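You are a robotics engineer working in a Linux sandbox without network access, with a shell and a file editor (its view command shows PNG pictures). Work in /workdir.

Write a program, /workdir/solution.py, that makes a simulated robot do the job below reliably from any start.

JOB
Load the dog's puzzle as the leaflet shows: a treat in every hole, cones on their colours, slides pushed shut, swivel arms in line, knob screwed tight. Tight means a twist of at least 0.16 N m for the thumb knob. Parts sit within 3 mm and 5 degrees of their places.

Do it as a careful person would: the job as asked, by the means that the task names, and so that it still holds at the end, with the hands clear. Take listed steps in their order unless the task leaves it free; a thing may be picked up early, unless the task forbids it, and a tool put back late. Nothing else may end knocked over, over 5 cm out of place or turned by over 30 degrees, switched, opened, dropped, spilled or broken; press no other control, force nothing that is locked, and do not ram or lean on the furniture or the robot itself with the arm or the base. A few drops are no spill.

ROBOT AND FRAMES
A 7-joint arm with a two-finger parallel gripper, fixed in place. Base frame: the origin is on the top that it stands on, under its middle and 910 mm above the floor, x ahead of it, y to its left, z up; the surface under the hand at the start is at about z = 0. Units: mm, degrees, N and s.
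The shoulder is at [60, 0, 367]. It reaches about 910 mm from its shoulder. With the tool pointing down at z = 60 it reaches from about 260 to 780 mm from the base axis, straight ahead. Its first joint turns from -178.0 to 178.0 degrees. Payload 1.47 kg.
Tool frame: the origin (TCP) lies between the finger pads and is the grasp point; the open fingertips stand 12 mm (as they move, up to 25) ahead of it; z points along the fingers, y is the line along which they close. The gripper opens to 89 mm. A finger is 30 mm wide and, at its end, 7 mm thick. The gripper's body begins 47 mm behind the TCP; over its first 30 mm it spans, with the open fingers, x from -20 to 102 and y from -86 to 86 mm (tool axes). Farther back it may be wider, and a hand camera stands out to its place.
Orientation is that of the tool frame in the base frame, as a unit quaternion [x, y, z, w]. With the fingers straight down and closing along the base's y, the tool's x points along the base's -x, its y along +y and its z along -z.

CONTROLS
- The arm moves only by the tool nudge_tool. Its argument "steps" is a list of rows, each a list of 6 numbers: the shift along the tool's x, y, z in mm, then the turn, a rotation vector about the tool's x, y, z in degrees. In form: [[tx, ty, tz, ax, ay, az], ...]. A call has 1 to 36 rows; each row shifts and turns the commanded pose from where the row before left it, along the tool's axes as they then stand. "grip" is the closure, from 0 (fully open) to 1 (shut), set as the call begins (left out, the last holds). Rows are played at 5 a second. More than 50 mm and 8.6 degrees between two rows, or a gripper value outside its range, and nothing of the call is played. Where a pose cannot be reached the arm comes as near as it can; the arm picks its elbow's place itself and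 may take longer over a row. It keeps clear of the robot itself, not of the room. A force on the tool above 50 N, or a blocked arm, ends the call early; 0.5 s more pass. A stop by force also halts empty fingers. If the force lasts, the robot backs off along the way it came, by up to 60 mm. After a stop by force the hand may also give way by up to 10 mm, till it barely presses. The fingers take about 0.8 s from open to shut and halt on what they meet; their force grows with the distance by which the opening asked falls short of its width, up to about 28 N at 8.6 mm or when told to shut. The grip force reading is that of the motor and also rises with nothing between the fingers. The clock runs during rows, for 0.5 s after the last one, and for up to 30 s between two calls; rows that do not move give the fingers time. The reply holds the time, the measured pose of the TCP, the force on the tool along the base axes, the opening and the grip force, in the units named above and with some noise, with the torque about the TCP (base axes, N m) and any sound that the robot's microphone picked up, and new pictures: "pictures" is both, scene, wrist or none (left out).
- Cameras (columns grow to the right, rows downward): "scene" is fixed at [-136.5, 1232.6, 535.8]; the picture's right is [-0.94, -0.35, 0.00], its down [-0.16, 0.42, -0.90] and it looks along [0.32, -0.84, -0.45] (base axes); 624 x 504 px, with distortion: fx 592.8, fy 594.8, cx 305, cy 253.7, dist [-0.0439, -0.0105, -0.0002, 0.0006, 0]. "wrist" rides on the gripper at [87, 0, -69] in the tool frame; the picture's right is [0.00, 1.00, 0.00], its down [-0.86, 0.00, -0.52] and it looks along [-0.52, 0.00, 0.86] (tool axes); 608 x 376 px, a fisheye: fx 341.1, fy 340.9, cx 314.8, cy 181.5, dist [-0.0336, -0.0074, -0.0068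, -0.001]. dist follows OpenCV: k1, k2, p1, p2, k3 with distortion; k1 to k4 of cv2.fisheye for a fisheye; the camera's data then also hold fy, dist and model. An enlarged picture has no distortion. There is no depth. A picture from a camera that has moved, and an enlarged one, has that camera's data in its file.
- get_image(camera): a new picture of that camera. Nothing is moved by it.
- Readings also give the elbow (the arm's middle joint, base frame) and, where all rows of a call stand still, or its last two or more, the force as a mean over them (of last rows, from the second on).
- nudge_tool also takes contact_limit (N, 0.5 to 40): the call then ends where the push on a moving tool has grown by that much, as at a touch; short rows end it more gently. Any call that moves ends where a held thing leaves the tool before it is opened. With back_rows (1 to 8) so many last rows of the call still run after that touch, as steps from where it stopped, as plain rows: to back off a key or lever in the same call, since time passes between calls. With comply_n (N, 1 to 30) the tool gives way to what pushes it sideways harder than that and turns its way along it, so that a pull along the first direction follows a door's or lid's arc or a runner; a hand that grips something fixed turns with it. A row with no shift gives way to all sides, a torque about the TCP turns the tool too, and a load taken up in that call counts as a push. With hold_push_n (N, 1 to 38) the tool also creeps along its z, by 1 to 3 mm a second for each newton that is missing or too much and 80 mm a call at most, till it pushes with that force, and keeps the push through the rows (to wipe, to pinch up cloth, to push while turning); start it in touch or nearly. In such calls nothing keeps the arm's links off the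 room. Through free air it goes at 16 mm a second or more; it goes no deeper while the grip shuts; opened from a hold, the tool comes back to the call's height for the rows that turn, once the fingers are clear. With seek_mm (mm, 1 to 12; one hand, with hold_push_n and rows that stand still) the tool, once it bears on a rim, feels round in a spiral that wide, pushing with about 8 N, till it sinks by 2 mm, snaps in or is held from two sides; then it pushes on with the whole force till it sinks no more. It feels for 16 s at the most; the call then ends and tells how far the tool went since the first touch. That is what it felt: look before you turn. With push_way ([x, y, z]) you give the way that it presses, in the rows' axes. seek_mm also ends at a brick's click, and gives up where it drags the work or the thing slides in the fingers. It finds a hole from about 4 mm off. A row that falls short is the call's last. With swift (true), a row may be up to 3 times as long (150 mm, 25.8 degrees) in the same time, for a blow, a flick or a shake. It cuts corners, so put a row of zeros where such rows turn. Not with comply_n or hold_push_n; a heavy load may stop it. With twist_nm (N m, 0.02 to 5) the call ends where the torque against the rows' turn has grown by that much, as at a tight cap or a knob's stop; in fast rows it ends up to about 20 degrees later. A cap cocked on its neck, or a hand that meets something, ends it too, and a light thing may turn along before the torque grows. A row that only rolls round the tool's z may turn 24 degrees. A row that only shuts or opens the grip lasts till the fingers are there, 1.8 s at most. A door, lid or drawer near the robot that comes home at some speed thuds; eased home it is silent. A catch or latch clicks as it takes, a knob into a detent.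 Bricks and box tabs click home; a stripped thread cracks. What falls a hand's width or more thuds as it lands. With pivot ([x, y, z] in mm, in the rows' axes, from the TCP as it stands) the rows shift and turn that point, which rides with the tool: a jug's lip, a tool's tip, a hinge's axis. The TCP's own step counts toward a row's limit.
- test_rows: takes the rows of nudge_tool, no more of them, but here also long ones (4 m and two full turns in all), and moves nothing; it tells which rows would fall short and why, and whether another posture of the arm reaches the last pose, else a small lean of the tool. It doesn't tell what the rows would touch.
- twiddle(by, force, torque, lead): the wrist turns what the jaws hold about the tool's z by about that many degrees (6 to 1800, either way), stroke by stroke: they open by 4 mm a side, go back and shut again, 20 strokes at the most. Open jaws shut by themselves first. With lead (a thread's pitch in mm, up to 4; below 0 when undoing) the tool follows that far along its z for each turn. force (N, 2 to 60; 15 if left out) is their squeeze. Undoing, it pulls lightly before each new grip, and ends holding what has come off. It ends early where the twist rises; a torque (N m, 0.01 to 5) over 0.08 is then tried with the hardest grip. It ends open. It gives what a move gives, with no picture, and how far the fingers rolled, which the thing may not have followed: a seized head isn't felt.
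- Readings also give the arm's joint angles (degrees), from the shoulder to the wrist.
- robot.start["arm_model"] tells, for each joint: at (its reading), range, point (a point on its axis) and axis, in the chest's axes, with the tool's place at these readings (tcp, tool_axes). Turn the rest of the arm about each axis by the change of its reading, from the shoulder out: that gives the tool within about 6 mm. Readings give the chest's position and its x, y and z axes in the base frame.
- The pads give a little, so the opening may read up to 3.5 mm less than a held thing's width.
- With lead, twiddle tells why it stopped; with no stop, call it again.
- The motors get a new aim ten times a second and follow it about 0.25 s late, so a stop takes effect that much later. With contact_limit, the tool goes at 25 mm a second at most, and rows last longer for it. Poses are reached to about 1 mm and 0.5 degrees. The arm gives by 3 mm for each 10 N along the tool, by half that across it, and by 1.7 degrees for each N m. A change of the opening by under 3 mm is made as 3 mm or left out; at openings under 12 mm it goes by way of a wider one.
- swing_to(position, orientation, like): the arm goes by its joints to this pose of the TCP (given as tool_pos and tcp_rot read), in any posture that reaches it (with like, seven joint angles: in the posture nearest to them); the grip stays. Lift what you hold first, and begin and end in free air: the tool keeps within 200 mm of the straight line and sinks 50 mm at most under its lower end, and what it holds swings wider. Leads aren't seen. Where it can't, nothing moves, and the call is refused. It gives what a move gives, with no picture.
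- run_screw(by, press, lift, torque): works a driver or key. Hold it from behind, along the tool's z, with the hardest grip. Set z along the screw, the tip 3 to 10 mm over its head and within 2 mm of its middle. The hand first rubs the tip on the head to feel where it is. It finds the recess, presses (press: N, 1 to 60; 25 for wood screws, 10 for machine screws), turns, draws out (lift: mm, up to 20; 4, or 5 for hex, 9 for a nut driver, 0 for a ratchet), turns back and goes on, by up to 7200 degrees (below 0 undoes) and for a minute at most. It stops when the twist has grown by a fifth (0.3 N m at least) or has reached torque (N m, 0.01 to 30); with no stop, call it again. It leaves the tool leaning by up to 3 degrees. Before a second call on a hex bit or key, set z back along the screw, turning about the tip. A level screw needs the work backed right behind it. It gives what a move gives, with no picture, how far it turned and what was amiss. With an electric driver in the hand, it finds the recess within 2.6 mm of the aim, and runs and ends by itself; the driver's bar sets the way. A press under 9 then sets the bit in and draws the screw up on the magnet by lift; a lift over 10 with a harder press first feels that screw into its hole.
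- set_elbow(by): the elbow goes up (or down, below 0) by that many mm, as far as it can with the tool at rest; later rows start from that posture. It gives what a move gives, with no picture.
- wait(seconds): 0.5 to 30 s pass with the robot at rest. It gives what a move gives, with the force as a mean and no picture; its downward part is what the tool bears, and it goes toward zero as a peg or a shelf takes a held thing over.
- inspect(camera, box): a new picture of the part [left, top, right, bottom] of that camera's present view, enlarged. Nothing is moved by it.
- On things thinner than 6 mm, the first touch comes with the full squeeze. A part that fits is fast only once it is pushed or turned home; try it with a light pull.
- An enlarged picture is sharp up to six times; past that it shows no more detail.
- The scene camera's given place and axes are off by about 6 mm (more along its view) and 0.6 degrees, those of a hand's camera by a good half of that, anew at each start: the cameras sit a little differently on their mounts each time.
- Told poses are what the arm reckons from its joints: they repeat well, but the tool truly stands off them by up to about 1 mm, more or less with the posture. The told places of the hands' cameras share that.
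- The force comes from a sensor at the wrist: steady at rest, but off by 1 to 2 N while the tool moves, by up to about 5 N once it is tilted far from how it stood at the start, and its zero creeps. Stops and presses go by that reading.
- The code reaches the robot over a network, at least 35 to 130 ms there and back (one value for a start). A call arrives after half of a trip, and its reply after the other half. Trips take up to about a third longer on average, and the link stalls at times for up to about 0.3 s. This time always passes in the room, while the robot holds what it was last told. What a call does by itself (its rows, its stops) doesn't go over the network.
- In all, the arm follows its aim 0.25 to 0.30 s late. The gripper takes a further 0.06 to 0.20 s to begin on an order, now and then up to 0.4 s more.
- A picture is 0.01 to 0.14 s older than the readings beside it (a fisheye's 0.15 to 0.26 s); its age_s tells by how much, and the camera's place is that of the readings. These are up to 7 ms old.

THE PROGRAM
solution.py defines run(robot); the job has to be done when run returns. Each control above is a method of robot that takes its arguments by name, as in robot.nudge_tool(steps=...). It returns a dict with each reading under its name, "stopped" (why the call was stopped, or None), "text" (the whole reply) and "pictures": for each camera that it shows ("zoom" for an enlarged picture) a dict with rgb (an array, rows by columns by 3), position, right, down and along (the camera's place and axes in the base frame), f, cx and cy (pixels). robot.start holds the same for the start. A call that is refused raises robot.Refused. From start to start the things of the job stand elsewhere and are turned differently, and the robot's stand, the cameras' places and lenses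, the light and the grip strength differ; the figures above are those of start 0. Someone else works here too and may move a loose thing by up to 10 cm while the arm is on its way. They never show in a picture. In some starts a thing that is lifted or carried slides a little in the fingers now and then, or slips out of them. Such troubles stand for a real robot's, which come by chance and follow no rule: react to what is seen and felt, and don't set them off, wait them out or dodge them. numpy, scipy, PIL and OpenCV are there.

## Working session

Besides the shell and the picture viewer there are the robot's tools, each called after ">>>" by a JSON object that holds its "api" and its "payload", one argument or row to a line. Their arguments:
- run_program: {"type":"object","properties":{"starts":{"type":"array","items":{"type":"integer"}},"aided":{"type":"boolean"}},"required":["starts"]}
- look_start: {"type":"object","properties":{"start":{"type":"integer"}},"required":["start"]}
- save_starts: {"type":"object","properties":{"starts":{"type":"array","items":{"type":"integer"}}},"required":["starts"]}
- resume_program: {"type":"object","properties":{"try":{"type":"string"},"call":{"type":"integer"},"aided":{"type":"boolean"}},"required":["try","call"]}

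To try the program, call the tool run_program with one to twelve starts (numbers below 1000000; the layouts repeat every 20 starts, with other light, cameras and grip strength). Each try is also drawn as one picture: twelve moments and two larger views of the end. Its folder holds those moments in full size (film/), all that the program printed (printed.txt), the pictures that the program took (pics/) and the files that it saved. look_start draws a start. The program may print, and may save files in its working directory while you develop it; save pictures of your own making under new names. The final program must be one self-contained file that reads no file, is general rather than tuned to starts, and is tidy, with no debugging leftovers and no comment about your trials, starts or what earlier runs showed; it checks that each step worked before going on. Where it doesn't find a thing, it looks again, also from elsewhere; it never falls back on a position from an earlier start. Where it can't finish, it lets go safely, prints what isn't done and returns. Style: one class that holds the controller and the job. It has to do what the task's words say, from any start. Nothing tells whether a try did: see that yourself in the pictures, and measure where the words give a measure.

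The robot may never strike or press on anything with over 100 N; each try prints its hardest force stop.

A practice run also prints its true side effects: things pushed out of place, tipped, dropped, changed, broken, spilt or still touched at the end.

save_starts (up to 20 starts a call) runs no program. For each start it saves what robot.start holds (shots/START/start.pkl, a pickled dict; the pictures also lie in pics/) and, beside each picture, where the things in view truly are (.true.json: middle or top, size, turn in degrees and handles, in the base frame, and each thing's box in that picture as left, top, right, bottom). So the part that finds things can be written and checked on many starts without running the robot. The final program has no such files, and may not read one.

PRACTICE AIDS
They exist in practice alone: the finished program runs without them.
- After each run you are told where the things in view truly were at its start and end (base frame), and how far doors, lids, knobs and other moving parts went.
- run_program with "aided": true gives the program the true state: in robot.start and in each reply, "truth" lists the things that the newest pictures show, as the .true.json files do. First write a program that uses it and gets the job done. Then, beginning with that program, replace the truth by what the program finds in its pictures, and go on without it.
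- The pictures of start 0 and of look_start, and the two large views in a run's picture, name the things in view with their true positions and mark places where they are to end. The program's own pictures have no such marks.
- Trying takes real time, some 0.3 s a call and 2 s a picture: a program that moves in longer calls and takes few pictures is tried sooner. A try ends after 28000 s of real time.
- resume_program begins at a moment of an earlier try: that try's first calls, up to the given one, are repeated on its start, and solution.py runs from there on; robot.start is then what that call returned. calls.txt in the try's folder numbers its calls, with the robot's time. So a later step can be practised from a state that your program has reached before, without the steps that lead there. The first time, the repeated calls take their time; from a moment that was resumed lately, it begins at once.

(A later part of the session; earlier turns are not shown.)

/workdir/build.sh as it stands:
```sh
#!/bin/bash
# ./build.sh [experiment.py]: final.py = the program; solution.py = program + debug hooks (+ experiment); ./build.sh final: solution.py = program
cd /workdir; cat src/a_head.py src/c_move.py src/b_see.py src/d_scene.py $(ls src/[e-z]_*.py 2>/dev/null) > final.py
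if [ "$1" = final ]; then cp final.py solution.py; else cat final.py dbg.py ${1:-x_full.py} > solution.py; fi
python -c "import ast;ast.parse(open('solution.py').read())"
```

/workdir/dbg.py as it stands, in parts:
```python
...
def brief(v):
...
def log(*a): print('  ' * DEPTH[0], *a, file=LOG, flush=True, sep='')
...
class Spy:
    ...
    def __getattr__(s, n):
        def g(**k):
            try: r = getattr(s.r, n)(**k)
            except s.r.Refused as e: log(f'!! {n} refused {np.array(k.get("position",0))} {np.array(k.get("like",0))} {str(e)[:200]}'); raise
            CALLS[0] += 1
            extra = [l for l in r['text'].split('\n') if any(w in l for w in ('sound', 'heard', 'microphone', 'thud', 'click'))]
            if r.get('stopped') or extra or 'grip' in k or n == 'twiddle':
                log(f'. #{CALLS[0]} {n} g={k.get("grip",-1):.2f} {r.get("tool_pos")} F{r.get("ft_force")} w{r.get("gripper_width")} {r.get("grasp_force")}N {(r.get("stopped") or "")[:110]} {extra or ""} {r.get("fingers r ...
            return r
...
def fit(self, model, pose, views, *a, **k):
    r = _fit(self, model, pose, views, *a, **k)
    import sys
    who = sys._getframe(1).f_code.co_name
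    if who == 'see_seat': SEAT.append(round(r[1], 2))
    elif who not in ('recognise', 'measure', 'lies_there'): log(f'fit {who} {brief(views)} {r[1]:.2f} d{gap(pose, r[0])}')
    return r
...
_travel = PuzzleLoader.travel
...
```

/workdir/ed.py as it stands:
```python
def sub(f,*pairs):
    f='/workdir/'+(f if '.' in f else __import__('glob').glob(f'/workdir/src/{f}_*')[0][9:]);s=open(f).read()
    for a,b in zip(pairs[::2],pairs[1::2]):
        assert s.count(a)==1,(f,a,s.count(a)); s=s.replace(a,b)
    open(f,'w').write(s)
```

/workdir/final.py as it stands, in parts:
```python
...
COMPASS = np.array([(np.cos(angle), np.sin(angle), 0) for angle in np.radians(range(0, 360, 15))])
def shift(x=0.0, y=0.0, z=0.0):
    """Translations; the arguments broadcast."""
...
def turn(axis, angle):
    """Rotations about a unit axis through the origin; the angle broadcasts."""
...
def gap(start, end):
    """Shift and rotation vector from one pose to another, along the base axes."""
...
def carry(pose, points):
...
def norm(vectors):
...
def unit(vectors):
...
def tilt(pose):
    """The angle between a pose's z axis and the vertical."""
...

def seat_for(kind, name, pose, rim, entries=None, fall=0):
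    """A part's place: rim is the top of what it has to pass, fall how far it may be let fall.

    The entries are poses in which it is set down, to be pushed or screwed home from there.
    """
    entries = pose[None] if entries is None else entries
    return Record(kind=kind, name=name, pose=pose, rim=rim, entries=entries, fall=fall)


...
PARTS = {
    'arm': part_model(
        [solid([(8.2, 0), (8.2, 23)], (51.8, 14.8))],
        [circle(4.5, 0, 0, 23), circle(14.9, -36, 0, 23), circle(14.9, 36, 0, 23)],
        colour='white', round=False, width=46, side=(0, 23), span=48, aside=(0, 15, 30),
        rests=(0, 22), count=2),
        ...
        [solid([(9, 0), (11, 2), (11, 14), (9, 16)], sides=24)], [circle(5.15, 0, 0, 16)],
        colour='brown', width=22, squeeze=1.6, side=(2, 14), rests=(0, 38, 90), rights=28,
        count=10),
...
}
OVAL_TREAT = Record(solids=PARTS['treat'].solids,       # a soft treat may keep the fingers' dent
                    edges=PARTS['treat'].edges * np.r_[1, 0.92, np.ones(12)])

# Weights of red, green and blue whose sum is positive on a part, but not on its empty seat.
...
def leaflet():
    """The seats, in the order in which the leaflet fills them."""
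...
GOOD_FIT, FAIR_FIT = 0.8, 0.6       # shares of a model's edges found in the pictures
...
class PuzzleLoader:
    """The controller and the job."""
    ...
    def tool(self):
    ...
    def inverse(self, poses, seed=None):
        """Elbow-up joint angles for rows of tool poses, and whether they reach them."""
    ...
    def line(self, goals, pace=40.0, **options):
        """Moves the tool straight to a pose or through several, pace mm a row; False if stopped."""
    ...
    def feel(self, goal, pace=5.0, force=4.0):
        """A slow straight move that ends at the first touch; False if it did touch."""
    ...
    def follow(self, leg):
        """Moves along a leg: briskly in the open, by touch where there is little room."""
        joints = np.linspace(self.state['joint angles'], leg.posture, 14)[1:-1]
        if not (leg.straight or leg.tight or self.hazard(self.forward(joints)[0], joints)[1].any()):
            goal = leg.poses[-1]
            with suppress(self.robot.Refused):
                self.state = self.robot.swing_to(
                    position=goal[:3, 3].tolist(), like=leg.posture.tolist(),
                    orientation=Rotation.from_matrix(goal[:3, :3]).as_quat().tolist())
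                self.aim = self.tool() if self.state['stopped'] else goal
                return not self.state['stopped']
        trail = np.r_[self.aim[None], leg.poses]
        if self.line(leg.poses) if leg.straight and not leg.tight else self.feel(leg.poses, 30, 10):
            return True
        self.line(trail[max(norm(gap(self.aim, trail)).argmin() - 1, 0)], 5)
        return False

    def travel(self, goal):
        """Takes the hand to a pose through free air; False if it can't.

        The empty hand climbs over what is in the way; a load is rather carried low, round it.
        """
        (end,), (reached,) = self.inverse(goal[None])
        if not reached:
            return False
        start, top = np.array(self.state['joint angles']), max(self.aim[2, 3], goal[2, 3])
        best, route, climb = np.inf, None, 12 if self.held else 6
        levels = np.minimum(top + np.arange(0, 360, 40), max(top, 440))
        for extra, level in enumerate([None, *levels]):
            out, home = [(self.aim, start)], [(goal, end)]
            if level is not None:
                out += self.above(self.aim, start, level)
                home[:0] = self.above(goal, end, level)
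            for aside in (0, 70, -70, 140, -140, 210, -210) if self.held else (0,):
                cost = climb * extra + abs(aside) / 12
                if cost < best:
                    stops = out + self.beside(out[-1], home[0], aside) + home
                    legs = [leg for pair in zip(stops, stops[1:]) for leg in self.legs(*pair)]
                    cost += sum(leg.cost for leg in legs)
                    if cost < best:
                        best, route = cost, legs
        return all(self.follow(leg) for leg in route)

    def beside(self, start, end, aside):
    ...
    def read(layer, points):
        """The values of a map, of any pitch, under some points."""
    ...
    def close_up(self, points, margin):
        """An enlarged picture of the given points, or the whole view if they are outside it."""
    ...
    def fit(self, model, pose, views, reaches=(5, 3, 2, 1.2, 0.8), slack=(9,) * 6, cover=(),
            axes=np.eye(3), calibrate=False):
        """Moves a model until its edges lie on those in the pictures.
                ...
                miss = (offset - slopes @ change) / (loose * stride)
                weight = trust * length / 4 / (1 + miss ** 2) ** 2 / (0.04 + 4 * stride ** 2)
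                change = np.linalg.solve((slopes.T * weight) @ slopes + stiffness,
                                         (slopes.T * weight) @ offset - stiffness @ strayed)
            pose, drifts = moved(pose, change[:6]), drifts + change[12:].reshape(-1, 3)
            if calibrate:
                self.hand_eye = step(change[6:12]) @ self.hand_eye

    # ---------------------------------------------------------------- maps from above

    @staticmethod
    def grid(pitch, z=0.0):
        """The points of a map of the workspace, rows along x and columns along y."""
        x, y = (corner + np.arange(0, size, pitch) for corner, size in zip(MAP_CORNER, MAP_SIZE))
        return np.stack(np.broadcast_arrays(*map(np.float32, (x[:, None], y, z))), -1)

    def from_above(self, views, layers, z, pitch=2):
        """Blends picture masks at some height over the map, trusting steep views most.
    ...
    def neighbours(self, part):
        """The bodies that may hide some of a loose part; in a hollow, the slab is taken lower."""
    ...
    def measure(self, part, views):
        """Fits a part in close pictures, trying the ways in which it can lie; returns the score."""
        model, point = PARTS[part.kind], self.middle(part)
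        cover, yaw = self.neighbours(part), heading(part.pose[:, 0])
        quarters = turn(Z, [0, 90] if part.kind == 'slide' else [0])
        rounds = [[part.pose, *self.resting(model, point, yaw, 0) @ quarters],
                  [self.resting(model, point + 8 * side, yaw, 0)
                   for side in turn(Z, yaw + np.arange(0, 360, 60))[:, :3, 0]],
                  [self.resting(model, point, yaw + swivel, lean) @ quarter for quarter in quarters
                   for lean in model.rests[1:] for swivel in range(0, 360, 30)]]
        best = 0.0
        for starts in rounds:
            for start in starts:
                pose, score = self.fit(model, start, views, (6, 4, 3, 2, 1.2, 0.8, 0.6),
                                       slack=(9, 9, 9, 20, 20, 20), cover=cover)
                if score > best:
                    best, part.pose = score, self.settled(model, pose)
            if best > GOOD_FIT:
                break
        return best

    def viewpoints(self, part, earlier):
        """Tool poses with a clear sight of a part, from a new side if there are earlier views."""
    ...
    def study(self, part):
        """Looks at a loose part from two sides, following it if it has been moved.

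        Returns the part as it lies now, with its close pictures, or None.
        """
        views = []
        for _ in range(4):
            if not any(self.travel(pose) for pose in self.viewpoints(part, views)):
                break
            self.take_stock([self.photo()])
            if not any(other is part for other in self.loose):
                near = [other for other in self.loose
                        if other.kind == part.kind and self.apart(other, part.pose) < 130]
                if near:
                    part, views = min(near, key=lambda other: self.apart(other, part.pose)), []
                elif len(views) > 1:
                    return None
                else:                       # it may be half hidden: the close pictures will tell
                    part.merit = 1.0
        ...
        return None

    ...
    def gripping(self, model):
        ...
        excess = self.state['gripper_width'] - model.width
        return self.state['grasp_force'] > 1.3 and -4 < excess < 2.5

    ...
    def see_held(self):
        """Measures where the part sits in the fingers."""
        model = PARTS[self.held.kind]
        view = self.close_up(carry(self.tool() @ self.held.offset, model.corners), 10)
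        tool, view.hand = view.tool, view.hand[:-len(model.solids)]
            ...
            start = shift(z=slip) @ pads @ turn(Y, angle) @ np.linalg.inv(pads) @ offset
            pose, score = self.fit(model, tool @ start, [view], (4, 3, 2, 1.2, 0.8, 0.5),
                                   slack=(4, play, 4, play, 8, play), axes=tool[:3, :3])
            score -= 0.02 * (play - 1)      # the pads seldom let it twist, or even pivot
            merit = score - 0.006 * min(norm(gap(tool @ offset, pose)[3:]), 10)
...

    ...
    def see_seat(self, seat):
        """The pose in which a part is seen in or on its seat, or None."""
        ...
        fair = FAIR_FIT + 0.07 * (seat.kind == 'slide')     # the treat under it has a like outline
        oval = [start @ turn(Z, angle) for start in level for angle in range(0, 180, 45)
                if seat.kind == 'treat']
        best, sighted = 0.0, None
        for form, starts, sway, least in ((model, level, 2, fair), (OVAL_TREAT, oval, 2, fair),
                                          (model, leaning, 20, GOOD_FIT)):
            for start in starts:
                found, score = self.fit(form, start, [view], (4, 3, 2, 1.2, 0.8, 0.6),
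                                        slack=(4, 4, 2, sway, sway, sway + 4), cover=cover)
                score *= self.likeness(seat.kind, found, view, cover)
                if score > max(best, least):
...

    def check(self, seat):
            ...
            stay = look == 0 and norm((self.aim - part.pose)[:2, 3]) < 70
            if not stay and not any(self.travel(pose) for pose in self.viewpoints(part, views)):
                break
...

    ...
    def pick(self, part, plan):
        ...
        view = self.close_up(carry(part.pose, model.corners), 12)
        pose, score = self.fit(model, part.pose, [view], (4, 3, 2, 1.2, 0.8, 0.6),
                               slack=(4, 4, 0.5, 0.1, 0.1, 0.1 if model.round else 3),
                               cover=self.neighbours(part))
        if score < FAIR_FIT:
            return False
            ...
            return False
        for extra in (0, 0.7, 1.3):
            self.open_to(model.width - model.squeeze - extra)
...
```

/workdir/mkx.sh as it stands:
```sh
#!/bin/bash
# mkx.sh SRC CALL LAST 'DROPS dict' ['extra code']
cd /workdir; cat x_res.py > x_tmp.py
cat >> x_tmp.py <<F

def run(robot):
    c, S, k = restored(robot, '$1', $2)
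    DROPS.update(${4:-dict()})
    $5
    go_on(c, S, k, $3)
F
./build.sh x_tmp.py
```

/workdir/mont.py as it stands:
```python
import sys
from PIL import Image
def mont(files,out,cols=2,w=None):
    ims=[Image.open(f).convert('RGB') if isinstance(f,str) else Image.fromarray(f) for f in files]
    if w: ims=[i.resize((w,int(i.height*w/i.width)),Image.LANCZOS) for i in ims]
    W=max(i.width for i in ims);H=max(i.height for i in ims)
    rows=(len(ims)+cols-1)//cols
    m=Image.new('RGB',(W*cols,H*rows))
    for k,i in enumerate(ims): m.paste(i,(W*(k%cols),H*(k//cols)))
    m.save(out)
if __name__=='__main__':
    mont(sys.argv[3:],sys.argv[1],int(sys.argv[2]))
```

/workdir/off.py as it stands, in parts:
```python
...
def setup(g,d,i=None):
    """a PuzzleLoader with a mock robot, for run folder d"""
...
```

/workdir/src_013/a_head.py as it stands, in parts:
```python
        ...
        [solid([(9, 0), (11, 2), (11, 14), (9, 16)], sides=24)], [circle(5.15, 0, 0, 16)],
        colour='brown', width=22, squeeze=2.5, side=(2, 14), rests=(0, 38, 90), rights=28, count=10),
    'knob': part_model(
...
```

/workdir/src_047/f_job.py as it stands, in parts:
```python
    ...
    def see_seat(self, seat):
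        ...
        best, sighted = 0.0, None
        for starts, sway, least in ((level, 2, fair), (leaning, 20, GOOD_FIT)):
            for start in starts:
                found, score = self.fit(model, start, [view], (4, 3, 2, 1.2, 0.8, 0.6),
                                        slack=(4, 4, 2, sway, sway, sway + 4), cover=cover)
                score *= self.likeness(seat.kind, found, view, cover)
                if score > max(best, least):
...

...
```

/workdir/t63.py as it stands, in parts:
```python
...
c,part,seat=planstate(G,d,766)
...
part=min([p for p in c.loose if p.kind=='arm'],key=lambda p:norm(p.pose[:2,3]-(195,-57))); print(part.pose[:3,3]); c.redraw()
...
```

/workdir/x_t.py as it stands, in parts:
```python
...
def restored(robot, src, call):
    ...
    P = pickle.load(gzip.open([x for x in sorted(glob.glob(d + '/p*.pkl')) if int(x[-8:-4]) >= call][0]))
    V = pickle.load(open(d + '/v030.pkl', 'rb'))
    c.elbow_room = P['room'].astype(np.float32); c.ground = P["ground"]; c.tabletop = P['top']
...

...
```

```bash
cd /workdir && python - <<'E'
from ed import sub
sub('a', "squeeze=1.6, side=(2, 14)", "squeeze=2.5, side=(2, 14)",
"""OVAL_TREAT = Record(solids=PARTS['treat'].solids,       # a soft treat may keep the fingers' dent
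                    edges=PARTS['treat'].edges * np.r_[1, 0.92, np.ones(12)])
""", """DENTED_TREATS = [dented(PARTS['treat'], way) for way in COMPASS[0:12:3]]
""",
"""def seat_for(""", '''def dented(model, way):
    """A soft part's model after the fingers have pressed it a little narrower one way."""
    edges = model.edges.copy()
    edges[:, :3] -= 0.08 * np.outer(edges[:, :3] @ way, way)
    return Record(solids=model.solids, edges=edges)


def seat_for(''')
sub('c', """        self.line(trail[max(norm(gap(self.aim, trail)).argmin() - 1, 0)], 5)
        return False

    def travel(self, goal):
        \"\"\"Takes the hand to a pose through free air; False if it can't.

        The empty hand climbs over what is in the way; a load is rather carried low, round it.
        \"\"\"
        (end,), (reached,) = self.inverse(goal[None])
        if not reached:
            return False
""", """        hemmed_in = "robot's body" in self.state['text']
        self.line(trail[max(norm(gap(self.aim, trail)).argmin() - 1, 0)], 5)
        if hemmed_in:
            self.feel(shift(*70 * unit((self.aim[:3, 3] - self.shoulder)[:2])) @ self.aim)
        return False

    def travel(self, *goals):
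        \"\"\"Takes the hand to a pose, or to the first of several with an easy way; False if it can't.\"\"\"
        if len(goals) > 1:
            goals = sorted(goals, key=lambda goal: max(self.route(goal)[0], 100))
        routes = (self.route(goal)[1] for goal in goals)
        return any(legs and all(self.follow(leg) for leg in legs) for legs in routes)

    def route(self, goal):
        \"\"\"The cost and the legs of the best way to a pose through free air.

        The empty hand rather climbs over what is in the way; a load is rather carried round it.
        \"\"\"
        (end,), (reached,) = self.inverse(goal[None])
        if not reached:
            return np.inf, []
""",
"""        best, route, climb = np.inf, None, 12 if self.held else 6
""", """        best, route = np.inf, []
        climb, swerve = (12, 0.08) if self.held else (6, 1.5)
""",
"""            for aside in (0, 70, -70, 140, -140, 210, -210) if self.held else (0,):
                cost = climb * extra + abs(aside) / 12
""", """            for aside in (0, 70, -70, 140, -140, 210, -210):
                cost = climb * extra + swerve * abs(aside)
""",
"""        return all(self.follow(leg) for leg in route)
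""", """        return best, route
""",
'''"""Takes the hand to a pose, or to the first of several with an easy way; False if it can't."""''','''"""Takes the hand to a pose, of several to the first with an easy way; False if it can't."""''')
sub('b', """    # ---------------------------------------------------------------- maps from above
""", '''    def fit_part(self, kind, *details, **options):
        """Fits a part's model; a treat that fits it poorly may have kept a dent."""
        fits = [self.fit(PARTS[kind], *details, **options)]
        if kind == 'treat' and FAIR_FIT / 2 < fits[0][1] < GOOD_FIT:
            fits += [self.fit(model, *details, **options) for model in DENTED_TREATS]
        return max(fits, key=lambda fit: fit[1])

    # ---------------------------------------------------------------- maps from above
''')
sub('d', """                pose, score = self.fit(model, start, views, (6, 4, 3, 2, 1.2, 0.8, 0.6),
                                       slack=(9, 9, 9, 20, 20, 20), cover=cover)
""", """                pose, score = self.fit_part(part.kind, start, views, (6, 4, 3, 2, 1.2, 0.8, 0.6),
                                            slack=(9, 9, 9, 20, 20, 20), cover=cover)
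""", "if not any(self.travel(pose) for pose in self.viewpoints(part, views)):", "if not self.travel(*self.viewpoints(part, views)):")
sub('f', "self.state['grasp_force'] > 1.3", "self.state['grasp_force'] > 0.7", "(0, 0.7, 1.3)", "(0, 0.5, 0.8)",
"not stay and not any(self.travel(pose) for pose in self.viewpoints(part, views))", "not stay and not self.travel(*self.viewpoints(part, views))",
"""            pose, score = self.fit(model, tool @ start, [view], (4, 3, 2, 1.2, 0.8, 0.5),
                                   slack=(4, play, 4, play, 8, play), axes=tool[:3, :3])
""", """            pose, score = self.fit_part(kind, tool @ start, [view], (4, 3, 2, 1.2, 0.8, 0.5),
                                        slack=(4, play, 4, play, 8, play), axes=tool[:3, :3])
""",
"""        model = PARTS[self.held.kind]
        view = self.close_up(carry(self.tool() @ self""", """        kind, model = self.held.kind, PARTS[self.held.kind]
        view = self.close_up(carry(self.tool() @ self""",
"""        pose, score = self.fit(model, part.pose, [view], (4, 3, 2, 1.2, 0.8, 0.6),
                               slack=(4, 4, 0.5, 0.1, 0.1, 0.1 if model.round else 3),
                               cover=self.neighbours(part))
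""", """        pose, score = self.fit_part(part.kind, part.pose, [view], (4, 3, 2, 1.2, 0.8, 0.6),
                                    slack=(4, 4, 0.5, 0.1, 0.1, 0.1 if model.round else 3),
                                    cover=self.neighbours(part))
""",
"""        oval = [start @ turn(Z, angle) for start in level for angle in range(0, 180, 45)
                if seat.kind == 'treat']
""", "",
"""        for form, starts, sway, least in ((model, level, 2, fair), (OVAL_TREAT, oval, 2, fair),
                                          (model, leaning, 20, GOOD_FIT)):
            for start in starts:
                found, score = self.fit(form, start, [view], (4, 3, 2, 1.2, 0.8, 0.6),
                                        slack=(4, 4, 2, sway, sway, sway + 4), cover=cover)
""", """        for starts, sway, least in ((level, 2, fair), (leaning, 20, GOOD_FIT)):
            for start in starts:
                found, score = self.fit_part(seat.kind, start, [view], (4, 3, 2, 1.2, 0.8, 0.6),
                                             slack=(4, 4, 2, sway, sway, sway + 4), cover=cover)
""")
sub('dbg.py', """    who = sys._getframe(1).f_code.co_name
""", """    fr = sys._getframe(1)
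    while fr.f_code.co_name in ('fit_part', '<listcomp>'): fr = fr.f_back
    who = fr.f_code.co_name
""", """def travel(self, goal):
    r = _travel(self, goal)
    if not r: log('travel failed ', brief(goal))""", """def travel(self, *goal):
    r = _travel(self, *goal)
    if not r: log('travel failed ', brief(goal))""",
"""if r.get('stopped') or extra or 'grip' in k or n == 'twiddle':""", """if n == 'wait' and 0.7 < s.__dict__.get('last', 0) < 0.82: log(f'. rest w{r.get("gripper_width")} {r.get("grasp_force")}N')
            s.last = k.get('grip', 0)
            if r.get('stopped') or extra or 'grip' in k or n == 'twiddle':""")
E
./build.sh; awk 'length>100' final.py; python t63.py 2>&1 | cut -c1-250 | tail -8; tail -30 t60.py; tail -25 t61.py
```

```text
[213.31  48.57 126.71] -100.0 130.0 [ 49.   7.  -0. 158. -26.  64. 171.] wrist [226.19 189.22 342.95] [0.]
    [(0, np.False_, np.False_, [160.0, -117.0, 209.0]), (44, np.False_, np.True_, [185.0, -51.0, 168.0]), (0, np.False_, np.False_, [189.0, -43.0, 163.0]), (14, np.False_, np.True_, [200.0, -22.0, 153.0]), (0, np.False_, np.False_, [201.0, -19.0, 151
[218.67  78.56 189.73] -100.0 130.0 [ 53.  -3.  -0. 153. -21.  78. 167.] wrist [225.92 220.97 405.08] [0.]
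    [(0, np.False_, np.False_, [185.0, -67.0, 204.0]), (0, np.False_, np.False_, [207.0, -9.0, 196.0]), (0, np.False_, np.False_, [219.0, 79.0, 190.0])]
[170.95  78.57 189.73] -80.0 130.0 [ 72. -12.  -0. 163. -21.  77. 166.] wrist [128.79 214.86 405.03] [0.]
    [(0, np.False_, np.False_, [193.0, -88.0, 212.0]), (0, np.False_, np.False_, [230.0, -35.0, 205.0]), (0, np.False_, np.False_, [199.0, 40.0, 194.0]), (24, np.False_, np.True_, [171.0, 79.0, 190.0])]
[253.84  -7.19 224.56] 40.0 170.0 [  4. -46.   0. 170.  -6.  64. -32.] wrist [212.08  11.17 478.74] [0.]
    [(0, np.False_, np.False_, [257.0, -115.0, 222.0]), (0, np.False_, np.False_, [254.0, -7.0, 225.0])]
from off import *
exec(open('final.py').read());G=globals()
d='runs/047_start125';c=setup(G,d);S=list(leaflet());m=PARTS['treat']
_fit=PuzzleLoader.fit;SC=[]
def fit(self,*a,**k):
    r=_fit(self,*a,**k);SC.append(r[1]);return r
PuzzleLoader.fit=fit
for tr in (0.35,):
    m.trueness=tr;out=[]
    for n in (213,215,217):
        v=view(G,c,d,n);c.seated=S[:17];c.close_up=lambda *a:v;SC.clear();p=c.see_seat(S[17])
        out.append(f"{n}: {max(SC[:7]):.2f}/{max(SC):.2f} {None if p is None else gap(c.base@S[17].pose,p)[:3].round(1)} t{0 if p is None else tilt(p):.0f}")
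    for n in (196,197,211):
        v=view(G,c,d,n);c.close_up=lambda *a:v;c.tool=lambda:v.tool;SC.clear();c.see_held();out.append(f'h{n} {max(SC):.2f}');del c.tool
    vs=[view(G,c,d,n) for n in (205,207)];part=Record(kind='treat',pose=shift(76.5,423.2,0),merit=2,misses=0);c.loose=[part];out.append(f'm {c.measure(part,vs):.2f} t{tilt(part.pose):.0f}')
    print(tr,' | '.join(out))
    TOL[0]=tol;pose=c.base@seat.pose
    sunk=min(seat.rim-seat.pose[2,3],14)-1.5
    cover=[(pose,block(-70,70,-70,70,-30,sunk))]+[(c.base,b) for b in BASE.solids[1:]]
    best=0,pose
    for p in [pose,*(pose@s@shift(x=3)@np.linalg.inv(s) for s in turn(Z,np.arange(0,360,60)))]:
        for y in yaws:
            f,s=c.fit(model,p@turn(Z,y),[v],(4,3,2,1.2,.8,.6),slack=(4,4,2,2,2,6),cover=cover)
            s*=c.likeness('treat',f,v,cover)
            if s>best[0]: best=s,f
    return best[0]
rows=collections.defaultdict(list)
for d in sorted(glob.glob('runs/037*')+glob.glob('runs/04[0127]*')):
    if d[5:].replace('start','') in('042_106','042_107'): continue
    L=open(d+'/log.txt').read().split('\n');c=setup(G,d)
    for l in L:
        m=re.search('>check (.*) @',l)
        if m: seat=S[m[1]]
        m=re.search(r'fit see_seat \[v(\d+)\] ([\d.]+) n\d+ first [\d.]+ (\[?)',l)
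        if not m or seat.kind!='treat' or float(m[2])>.8: continue
        v=view(G,c,d,int(m[1]));tag=f"{d[5:].replace('start','')}:{m[1]}"
        r=[score(c,seat,v,T,.35,[0]),score(c,seat,v,T,.55,[0]),score(c,seat,v,oval(.92),.35,[0,45,90,135])]
        rows['seen' if m[3] or tag in('047_125:213','047_125:215','047_125:217') else 'empty'].append((tag,r))
for k,v in rows.items():
    a=np.array([r for _,r in v]);print(k,len(v),'max',a.max(0).round(2),'q90',np.quantile(a,.9,axis=0).round(2))
    print(' | '.join(f'{t} {r[0]:.2f} {r[1]:.2f} {r[2]:.2f}' for t,r in v if k=='seen' or max(r)>.58))
```

```bash
cd /workdir && nproc; cat > t64.py <<'E'
from off import *
import re,collections,sys,os
from multiprocessing import Pool
exec(open('final.py').read());G=globals()
SL=list(leaflet());S={s.name:i for i,s in enumerate(SL)}
_fit=PuzzleLoader.fit_part;SC=[]
_lk=PuzzleLoader.likeness
def fp(self,*a,**k):
    r=_fit(self,*a,**k);SC.append(r[1]);return r
def lk(self,*a):
    r=_lk(self,*a);SC[-1]*=r;return r
PuzzleLoader.fit_part=fp;PuzzleLoader.likeness=lk
def job(d):
    out=[]
    if not os.path.exists(d+'/v030.pkl') or os.path.getsize(d+'/v030.pkl')<100: return out
    L=open(d+'/log.txt').read().split('\n');c=setup(G,d)
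    for l in L:
        m=re.search('>check (.*) @',l)
        if m: k=S[m[1]];seat=SL[k]
        m=re.search(r'fit see_seat \[v(\d+)\] ([\d.]+) n\d+ first [\d.]+ (\[?)',l)
        if not m or seat.kind!='treat' or (float(m[2])>.8 and m[3]): continue
        v=view(G,c,d,int(m[1]));tag=f"{d[5:].replace('start','')}:{m[1]}"
        c.seated=SL[:k];c.close_up=lambda *a:v;SC.clear();t=time.time();p=c.see_seat(seat)
        out.append((tag,bool(m[3]),p is not None,max(SC[:7]),max(SC),0 if p is None else tilt(p),time.time()-t))
    return out
with Pool(4) as P: R=sum(P.map(job,sorted(glob.glob('runs/037*')+glob.glob('runs/04[0127]*')+glob.glob('runs/05[236]*'))),[])
print(len(R),collections.Counter((r[1],r[2]) for r in R),max(r[6] for r in R))
print('changed',' | '.join(f'{r[0]} {r[1]}>{r[2]} {r[3]:.2f} {r[4]:.2f} t{r[5]:.0f}' for r in R if r[1]!=r[2]))
print('near',' | '.join(f'{r[0]} {r[3]:.2f} {r[4]:.2f}' for r in R if not r[2] and (r[3]>.52 or r[4]>.72)))
E
timeout 560 python t64.py
```

```text
2
```

```bash
cd /workdir && sed -i "s/Pool(4)/Pool(2)/; s/glob.glob('runs\/037\*')+glob.glob('runs\/04\[0127\]\*')/glob.glob('runs\/04[17]*')/" t64.py && OMP_NUM_THREADS=1 OPENBLAS_NUM_THREADS=1 timeout 570 python t64.py
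```

```text
101 Counter({(False, False): 84, (True, True): 14, (False, True): 3}) 5.19581151008606
changed 047_125:213 False>True 0.73 0.81 t8 | 047_125:215 False>True 0.63 0.86 t34 | 047_125:217 False>True 0.74 0.83 t12
near 056_141:299 0.44 0.75 | 056_141:303 0.60 0.76
```

```bash
cd /workdir && cat > t65.py <<'E'
from off import *
import re,collections,sys,os
exec(open('final.py').read());G=globals()
_fit=PuzzleLoader.fit_part;SC=[]
def fp(self,*a,**k):
    r=_fit(self,*a,**k);SC.append(r[1]);return r
PuzzleLoader.fit_part=fp
for d in sorted(glob.glob('runs/047*')+glob.glob('runs/05[236]*')):
    if not os.path.exists(d+'/v030.pkl') or os.path.getsize(d+'/v030.pkl')<100: continue
    c=setup(G,d);first={}
    for l in open(d+'/log.txt'):
        m=re.search(r'fit see_held \[v(\d+)\] ([\d.]+)',l)
        if m: first.setdefault(int(m[1]),[]).append(float(m[2]))
    for n,s in first.items():
        if s[0]>.8: continue
        v=view(G,c,d,n)
        if c.held.kind!='treat': continue
        c.close_up=lambda *a:v;SC.clear();o=c.held.offset;ok=c.see_held()
        print(d[5:].replace('start',''),n,f'old {s[0]:.2f}/{max(s):.2f} new {SC[0]:.2f}/{max(SC):.2f} n{len(SC)}',ok,gap(o,c.held.offset).round(0))
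E
timeout 500 python t65.py
```

```text
047_120 161 old 0.34/0.40 new 0.36/0.45 n16 False [0. 0. 0. 0. 0. 0.]
047_120 186 old 0.28/0.44 new 0.28/0.51 n16 False [0. 0. 0. 0. 0. 0.]
047_120 270 old 0.49/0.81 new 0.88/0.88 n1 True [ 2.  1.  2.  0. -0. -0.]
047_121 52 old 0.67/0.67 new 0.73/0.88 n16 True [ 0.  1.  1. -1. -3.  1.]
047_121 210 old 0.70/0.72 new 0.78/0.81 n3 True [ 2.  1. -1.  0.  0. -0.]
047_125 196 old 0.65/0.65 new 0.90/0.90 n1 True [-2.  1.  0.  0. -0.  0.]
047_125 197 old 0.63/0.65 new 0.92/0.92 n1 True [0. 1. 1. 0. 0. 0.]
047_125 211 old 0.72/0.76 new 0.85/0.85 n1 True [-1. -0.  2.  0.  1.  0.]
056_140 179 old 0.69/0.69 new 0.89/0.89 n1 True [-1.  1.  1. -0. -0. -0.]
056_140 180 old 0.62/0.70 new 0.84/0.84 n1 True [-0.  0.  0. -0. -1. -0.]
056_140 181 old 0.57/0.59 new 0.59/0.65 n16 False [0. 0. 0. 0. 0. 0.]
056_140 208 old 0.58/0.67 new 0.77/0.81 n16 True [-2.  0.  1.  0. -1. -0.]
056_140 280 old 0.76/0.77 new 0.86/0.86 n1 True [-0.  0. -1.  0. -1. -0.]
056_141 37 old 0.80/0.85 new 0.80/0.85 n4 True [-1.  0.  1.  0. -0. -0.]
056_142 82 old 0.80/0.80 new 0.80/0.82 n16 True [ 1.  1. -1.  0. -1. -0.]
056_145 66 old 0.60/0.69 new 0.90/0.90 n1 True [-1.  0.  1.  0. -0. -0.]
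056_145 67 old 0.64/0.74 new 0.90/0.90 n1 True [-0. -0.  0. -0. -1. -0.]
056_145 68 old 0.65/0.75 new 0.90/0.90 n1 True [ 2. -0. -2. -0.  1. -0.]
056_145 161 old 0.63/0.70 new 0.90/0.90 n1 True [-0.  0. -1. -0.  0. -0.]
056_145 221 old 0.54/0.59 new 0.69/0.69 n16 True [-1.  0.  2.  0.  0. -0.]
056_145 223 old 0.51/0.60 new 0.71/0.74 n16 True [-1. -0.  1.  0. -0. -0.]
056_145 225 old 0.51/0.63 new 0.70/0.73 n16 True [-1. -0.  2.  0. -0. -0.]
056_145 226 old 0.61/0.61 new 0.61/0.72 n16 True [ -4.  -0.   4.  -0. -25.   0.]
056_159 200 old 0.67/0.97 new 0.71/0.97 n9 True [ 1. -0.  1.  6. -3. -2.]
```

```bash
cd /workdir && sed -n 30,60p x_res.py; ./mkx.sh 056_start143 766 15 'dict()' 'k = 15; c.seated = S[:15]; c.strays.clear(); c.redraw()'
```

```text
        self.open_to(PARTS[seat.kind].width + 6); self.state = self.robot.wait(seconds=1)
        log(f'DROPPED {seat.name} {dx} {dy} {h}')
        return None
    return _line_up(self, seat, entry)
PuzzleLoader.line_up = line_up


def go_on(c, S, first, last):
    try:
        for seat in S[first:last + 1]:
            m = c.fill(seat); print(seat.name, round(m, 2), round(c.state['t']), end='; ')
            if m == np.inf and seat.rim == POST_TOP: break
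            c.seated.append(seat); c.redraw()
        c.withdraw()
    except Exception: log(traceback.format_exc()); print('CRASH', traceback.format_exc()[-400:])
```

>>> {"api": "resume_program", "payload": {
  "try": "056_start143",
  "call": 822
}}

```text
start 143: the program ran to its end; ended at 1578 s after 254 calls; force stops 0; side effects: none; picture: runs/058_start143/film.png
truly, at the start (base frame, mm): dog puzzle base middle [220.0, 235.0, 52.0], turned -90.0 degrees; dog treat middle [124.0, 651.0, 18.0], turned 93.0 degrees; dog treat middle [33.0, 531.0, 8.0], turned -110.0 degrees; dog treat middle [228.0, 448.0, 8.0], turned -18.0 degrees; dog treat middle [134.0, 596.0, 18.0], turned 1.0 degrees; dog treat middle [338.0, 517.0, 8.0], turned -22.0 degrees; dog treat middle [427.0, 645.0, 8.0], turned 28.0 degrees; dog treat middle [365.0, 699.0, 18.0], turned 136.0 degrees; dog treat middle [-14.0, 647.0, 8.0], turned -115.0 degrees; dog treat middle [132.0, 723.0, 18.0], turned 87.0 degrees; dog treat middle [398.0, 357.0, 8.0], turned -80.0 degrees; red cone middle [116.0, 451.0, 25.0], turned -95.0 degrees; yellow cone middle [330.0, 449.0, 25.0], turned 27.0 degrees; green cone middle [13.0, 398.0, 25.0], turned 115.0 degrees; blue cone middle [282.0, 672.0, 35.0], turned 111.0 degrees; slide cover middle [407.0, 25.0, 14.0], turned 79.0 degrees
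truly, at the end (base frame, mm): dog puzzle base middle [235.0, 231.0, 52.0], turned -90.0 degrees; dog treat middle [132.0, 723.0, 18.0], turned 87.0 degrees; dog treat middle [422.0, 271.0, 8.0], turned -81.0 degrees; red cone middle [241.0, 341.0, 49.0], turned -144.0 degrees; yellow cone middle [307.0, 341.0, 49.0], turned 23.0 degrees; green cone middle [305.0, 120.0, 49.0], turned 39.0 degrees; blue cone middle [239.0, 121.0, 49.0], turned 170.0 degrees; slide cover middle [169.0, 313.0, 40.0], turned 89.0 degrees; slide cover middle [169.0, 151.0, 40.0], turned 90.0 degrees; swivel arm middle [275.0, 230.0, 69.0], turned -90.0 degrees; swivel arm middle [275.0, 231.0, 46.0], turned 90.0 degrees; swivel cover middle [356.0, -59.0, 16.0], turned 175.0 degrees; thumb knob middle [249.0, -9.0, 22.0], turned -58.0 degrees; dog puzzle leaflet middle [593.0, 351.0, 133.0], turned -79.0 degrees
upper swivel arm 0.18 1574;
```

```bash
cd /workdir && grep -v "see_base\|best_put" runs/058_start143/log.txt | cut -c1-170 | head -50
```

```text
>fill upper swivel arm @1253.4 #0
  >make_room  @1253.4 #0
  <make_room -> None (0.0)
  >study {kind=arm pose=<[194.8 -56.8   9.9] y91.0 t0.0> merit=2.00} @1253.4 #0
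    leg curved tight True/6 cost 9 11s -> False <[202.4 -27.9 291.9] y76.6 t13.7>
    measure {kind=arm pose=<[194.8 -56.8   9.9] y91.0 t0.0> merit=2.00} [v2,v4] -> 0.16 (1.2)
    measure {kind=arm pose=<[193.6 -63.5  35.7] y59.9 t28.8> merit=2.00} [v4,v6] -> 0.20 (1.1)
    measure {kind=arm pose=<[198.1 -69.5   6.5] y60.2 t9.9> merit=2.00} [v6,v8] -> 0.24 (1.1)
  <study -> None (16.9)
  >study {kind=arm pose=<[210.2 -72.3  10.6] y89.2 t1.0> merit=2.08} @1293.8 #23
    measure {kind=arm pose=<[210.2 -72.3  10.6] y89.2 t1.0> merit=2.08} [v10,v12] -> 1.00 (0.2)
  <study -> {kind=arm pose=<[209.8 -72.5   9.7] y89.3 t0.0> merit=2.00} (4.5)
  plan {kind=arm pose=<[209.8 -72.5   9.7] y89.3 t0.0> merit=2.00} upper swivel arm 0 -> {cost=100.42 hold=<[11.7  0.  34.2] y0.0 t30.0> direct=True} (1.0)
  >pick {kind=arm pose=<[209.8 -72.5   9.7] y89.3 t0.0> merit=2.00} {cost=100.42 hold=<[11.7  0.  34.2] y0.0 t30.0> direct=True} @1307.3 #31
    . #32 nudge_tool g=0.39 [245.4, -59.4, 167.6] F[-0.6, 0.6, -0.1] w53.8 0.0N   
    fit pick [v13] 1.00 d[-0.4  1.   0.1 -0.   0.  -0. ]
    lower <[209.3 -83.1  44.1] y-90.8 t30.0> -> False (0.0)
  <pick -> False (0.3)
  >make_room  @1324.2 #41
  <make_room -> None (0.0)
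  >study {kind=arm pose=<[209.8 -72.5   9.7] y89.3 t0.0> merit=2.00} @1324.2 #41
    measure {kind=arm pose=<[209.8 -72.5   9.7] y89.3 t0.0> merit=2.00} [v15,v17] -> 1.00 (0.2)
  <study -> {kind=arm pose=<[209.8 -72.5  10.1] y89.2 t0.0> merit=2.00} (3.9)
  plan {kind=arm pose=<[209.8 -72.5  10.1] y89.2 t0.0> merit=2.00} upper swivel arm 1 -> {cost=135.42 hold=<[47.9  0.  39. ] y0.0 t130.0> direct=True} (0.7)
  >pick {kind=arm pose=<[209.8 -72.5  10.1] y89.2 t0.0> merit=2.00} {cost=135.42 hold=<[47.9  0.  39. ] y0.0 t130.0> direct=True} @1334.0 #50
    . #51 nudge_tool g=0.39 [248.1, -5.6, 224.0] F[0.0, 0.4, -0.1] w53.8 0.0N   
    fit pick [v18] 1.00 d[-0.3  1.3  0.   0.1 -0.  -0. ]
    lower <[ 208.8 -119.2   49.1] y-90.8 t129.9> -> True (0.0)
    . #61 nudge_tool g=0.57 [208.5, -119.5, 48.5] F[-0.1, 0.2, 0.5] w46.0 22.5N   
  <pick -> True (0.3)
  >place upper swivel arm @1356.7 #64
    >line_up upper swivel arm <[275.7 229.4  57.2] y-90.5 t0.1> @1356.7 #64
      fit see_held [v20] 1.00 d[-0.4  0.7  0.7 -0.1  0.2 -0.4]
      see_held  -> True (0.1)
    <line_up -> <[275.  231.5  57.2] y-90.5 t0.0> (0.7)
    . #75 nudge_tool g=-1.00 [274.3, 183.0, 141.7] F[0.1, 0.3, -1.0] w46.0 22.7N stopped in row 3: the force on the tool changed by as much as was asked; the commanded po
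    lower <[274.2 183.3  95.4] y-89.9 t129.9> 1 -> False (0.0)
    >line_up upper swivel arm <[275.  231.5  57.2] y-90.5 t0.0> @1371.5 #77
      fit see_held [v22] 0.82 d[0.1 0.2 1.  1.3 0.1 0.1]
      see_held  -> True (0.1)
    <line_up -> <[275.3 231.2  57.3] y-90.5 t0.0> (0.3)
    . #84 nudge_tool g=-1.00 [276.0, 182.9, 131.6] F[0.0, -1.3, -0.9] w46.0 22.0N stopped in row 6: the force on the tool changed by as much as was asked; the commanded p
    lower <[274.9 183.2  95.7] y-89.9 t131.2> 1 -> False (0.0)
    . #85 nudge_tool g=-1.00 [275.2, 182.4, 129.0] F[-0.4, -1.3, -1.3] w46.0 22.4N stopped in row 2: the force on the tool changed by as much as was asked; the commanded 
    lower <[276.  182.9  95.7] y-89.9 t131.2> 1 -> False (0.0)
    . #86 nudge_tool g=-1.00 [275.3, 182.1, 127.8] F[0.1, -3.0, -0.6] w46.0 21.9N stopped in row 3: the force on the tool changed by as much as was asked; the commanded p
    lower <[275.2 182.4  95.7] y-89.9 t131.2> 1 -> False (0.0)
    . #87 nudge_tool g=-1.00 [275.8, 181.8, 126.0] F[0.4, -2.7, -0.5] w46.0 21.5N stopped in row 2: the force on the tool changed by as much as was asked; the commanded p
    lower <[275.3 182.1  95.7] y-89.9 t131.2> 1 -> False (0.0)
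    >line_up upper swivel arm <[275.3 231.2  57.3] y-90.5 t0.0> @1383.8 #89
```

```bash
cd /workdir && grep -v "see_base\|best_put\|see_held  ->\|lower <\|>line_up" runs/058_start143/log.txt | sed 's/stopped in row.*//; s/nudge_tool g=-1.00//' | cut -c1-130 | tail -n +40 | head -70
```

```text
      fit see_held [v24] 0.75 d[-0.1 -5.1  1.8 -1.2 -0.1 -0.1]
      fit see_held [v24] 0.30 d[-0.1  1.4 -0.3  0.9 -0.1 -0.1]
      fit see_held [v24] 0.78 d[-0.2 -3.2  1.4 -1.5 -0.1  0. ]
      fit see_held [v24] 0.32 d[-0.   0.4 -0.3  0.6 -0.5 -0.1]
      fit see_held [v24] 0.34 d[-0.2 -7.6 -0.2 -3.5  0.  -0.2]
      fit see_held [v24] 0.53 d[-0.   4.1  0.6  0.4 -0.4 -0.1]
      fit see_held [v24] 0.36 d[-0.2 -7.6  2.4 -0.2 -0.2 -0.1]
      fit see_held [v24] 0.74 d[ 1.  -0.6 -0.6  0.2 -1.  -1. ]
      fit see_held [v24] 0.78 d[ 1.3 -5.   2.1 -1.  -1.2 -1.3]
      fit see_held [v24] 0.31 d[ 0.2  1.5 -0.1  1.1 -0.5 -0.2]
      fit see_held [v24] 0.79 d[-0.9 -3.2  1.4 -1.5 -0.1  0.7]
      fit see_held [v24] 0.36 d[-1.  -0.4  0.3  0.5  2.6 -2.1]
      fit see_held [v24] 0.37 d[ 0.4 -7.1 -0.3 -3.3 -2.6 -0.9]
      fit see_held [v24] 0.49 d[ 0.1  4.1  0.3  0.2 -0.8 -0.1]
      fit see_held [v24] 0.38 d[-0.5 -7.5  2.5 -0.1 -0.2  0.2]
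    <line_up -> <[275.1 231.4  57.2] y-90.5 t0.0> (0.5)
    . #98  [275.8, 183.6, 135.7] F[0.0, 0.0, -0.8] w46.0 21.8N 
    . #99  [275.9, 183.6, 135.2] F[-0.3, 0.6, -0.7] w46.0 22.2N 
    . #100  [275.9, 183.4, 133.3] F[-0.2, 0.2, -1.1] w46.0 21.3N 
    . #101  [275.6, 183.4, 132.1] F[-0.1, 0.5, -1.1] w46.0 21.7N 
      fit see_held [v26] 0.62 d[-0.1 -0.5 -0.4  0.7 -0.5 -0. ]
      fit see_held [v26] 0.61 d[-0.  -5.2  1.5 -1.2 -0.5  0. ]
      fit see_held [v26] 0.37 d[-0.1  2.  -1.  -0.2 -0.2 -0.1]
      fit see_held [v26] 0.66 d[-0.2 -2.4  1.  -1.5 -0.4 -0.1]
      fit see_held [v26] 0.31 d[-0.2  1.2 -0.4  0.5 -0.1 -0. ]
      fit see_held [v26] 0.30 d[-0.2 -7.3 -0.4 -2.7 -0.4 -0. ]
      fit see_held [v26] 0.44 d[-0.1  3.7 -0.3 -0.8 -0.2 -0.1]
      fit see_held [v26] 0.56 d[-0.2 -5.3  3.   1.6 -0.2 -0. ]
      fit see_held [v26] 0.64 d[ 0.3 -0.5 -0.2  0.9 -0.6 -0.3]
      fit see_held [v26] 0.63 d[ 0.3 -5.2  1.6 -1.  -0.6 -0.3]
      fit see_held [v26] 0.38 d[ 0.4  2.5 -0.3  0.5 -0.4 -0.6]
      fit see_held [v26] 0.65 d[ 0.5 -2.4  0.9 -1.6 -0.7 -0.8]
      fit see_held [v26] 0.37 d[-0.5  0.6  0.   1.   0.6 -0.8]
      fit see_held [v26] 0.31 d[-0.  -7.6 -0.4 -2.6 -1.1 -0.4]
      fit see_held [v26] 0.41 d[-0.1  3.5 -0.3 -0.7 -0.6  0. ]
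      fit see_held [v26] 0.59 d[-0.3 -5.4  3.   1.6 -0.3  0.1]
    <line_up -> <[275.  231.3  57.2] y-90.5 t0.0> (0.5)
    . #112  [274.4, 184.9, 132.0] F[-0.3, 0.3, -1.1] w46.0 22.3N 
    . #113  [274.1, 184.8, 130.9] F[-0.1, 0.1, -0.9] w46.0 22.2N 
    . #114  [273.9, 184.7, 129.1] F[-0.1, 0.3, -1.0] w46.0 22.2N 
    . #115  [273.9, 184.9, 128.4] F[-0.2, -0.1, -0.8] w46.0 21.8N 
      fit see_held [v28] 0.45 d[ 0.2  0.2 -0.2  0.7  0.1  0.1]
      fit see_held [v28] 0.39 d[ 0.1 -0.4  1.1  1.9 -0.2  0.1]
      fit see_held [v28] 0.26 d[ 0.1  1.6 -0.6 -2.  -0.1  0.1]
      fit see_held [v28] 0.48 d[ 0.1 -0.7 -1.2 -1.3  0.1  0.1]
      fit see_held [v28] 0.26 d[ 0.2  3.   0.7 -1.4  0.2 -0. ]
      fit see_held [v28] 0.44 d[-0.2 -7.4  1.6 -2.3 -0.1  0.4]
      fit see_held [v28] 0.33 d[ 0.2  3.4 -0.3 -3.   0.3  0.1]
      fit see_held [v28] 0.28 d[-0.  -3.2  2.1 -0.4 -0.1 -0. ]
      fit see_held [v28] 0.43 d[-1.1  1.8 -0.9  0.4  0.7  1.1]
      fit see_held [v28] 0.44 d[-0.6  0.7  0.8  2.2 -1.1  0.9]
      fit see_held [v28] 0.32 d[ 0.5  2.4  0.2 -1.3 -0.6  0.2]
      fit see_held [v28] 0.51 d[ 2.  -0.8 -1.2 -1.3  0.1 -2. ]
      fit see_held [v28] 0.31 d[-0.4  1.5  0.8 -0.9  2.4 -1.8]
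      fit see_held [v28] 0.40 d[-0.4 -7.3  1.5 -2.2  0.4  0.7]
      fit see_held [v28] 0.45 d[ 1.2  3.5 -0.2 -3.1 -2.  -0.3]
      fit see_held [v28] 0.30 d[ 0.1 -3.7  2.  -0.6 -0.3 -0.1]
    <line_up -> None (0.5)
      fit see_held [v30] 0.61 d[ 0.3  0.7 -0.7  0.2  0.2  0.2]
      fit see_held [v30] 0.38 d[ 0.1 -0.2  1.1  2.  -0.3  0.1]
      fit see_held [v30] 0.25 d[ 0.1  2.  -0.5 -2.2  0.   0.1]
      fit see_held [v30] 0.46 d[ 0.1 -0.9 -1.1 -1.3  0.1  0.1]
      fit see_held [v30] 0.31 d[ 0.1  3.1  0.5 -1.7  0.1  0.2]
      fit see_held [v30] 0.40 d[-0.1 -7.1  1.6 -2.1  0.   0.3]
      fit see_held [v30] 0.32 d[ 0.2  3.7 -0.1 -2.9  0.3  0.2]
      fit see_held [v30] 0.33 d[-0.1 -3.8  2.1 -0.5 -0.1  0. ]
      fit see_held [v30] 0.48 d[-0.2  1.4 -0.7  0.4  0.5  0.4]
      fit see_held [v30] 0.45 d[ 0.1  0.1  1.   2.2 -1.   0.4]
      fit see_held [v30] 0.24 d[ 0.5  2.  -0.6 -2.2  0.1 -0.4]
      fit see_held [v30] 0.48 d[ 2.1 -1.1 -1.1 -1.3  0.1 -2.1]
```

```bash
cd /workdir && mkdir -p src_059 && cp src/* src_059/ && ./build.sh
```

```text
(no output)
```

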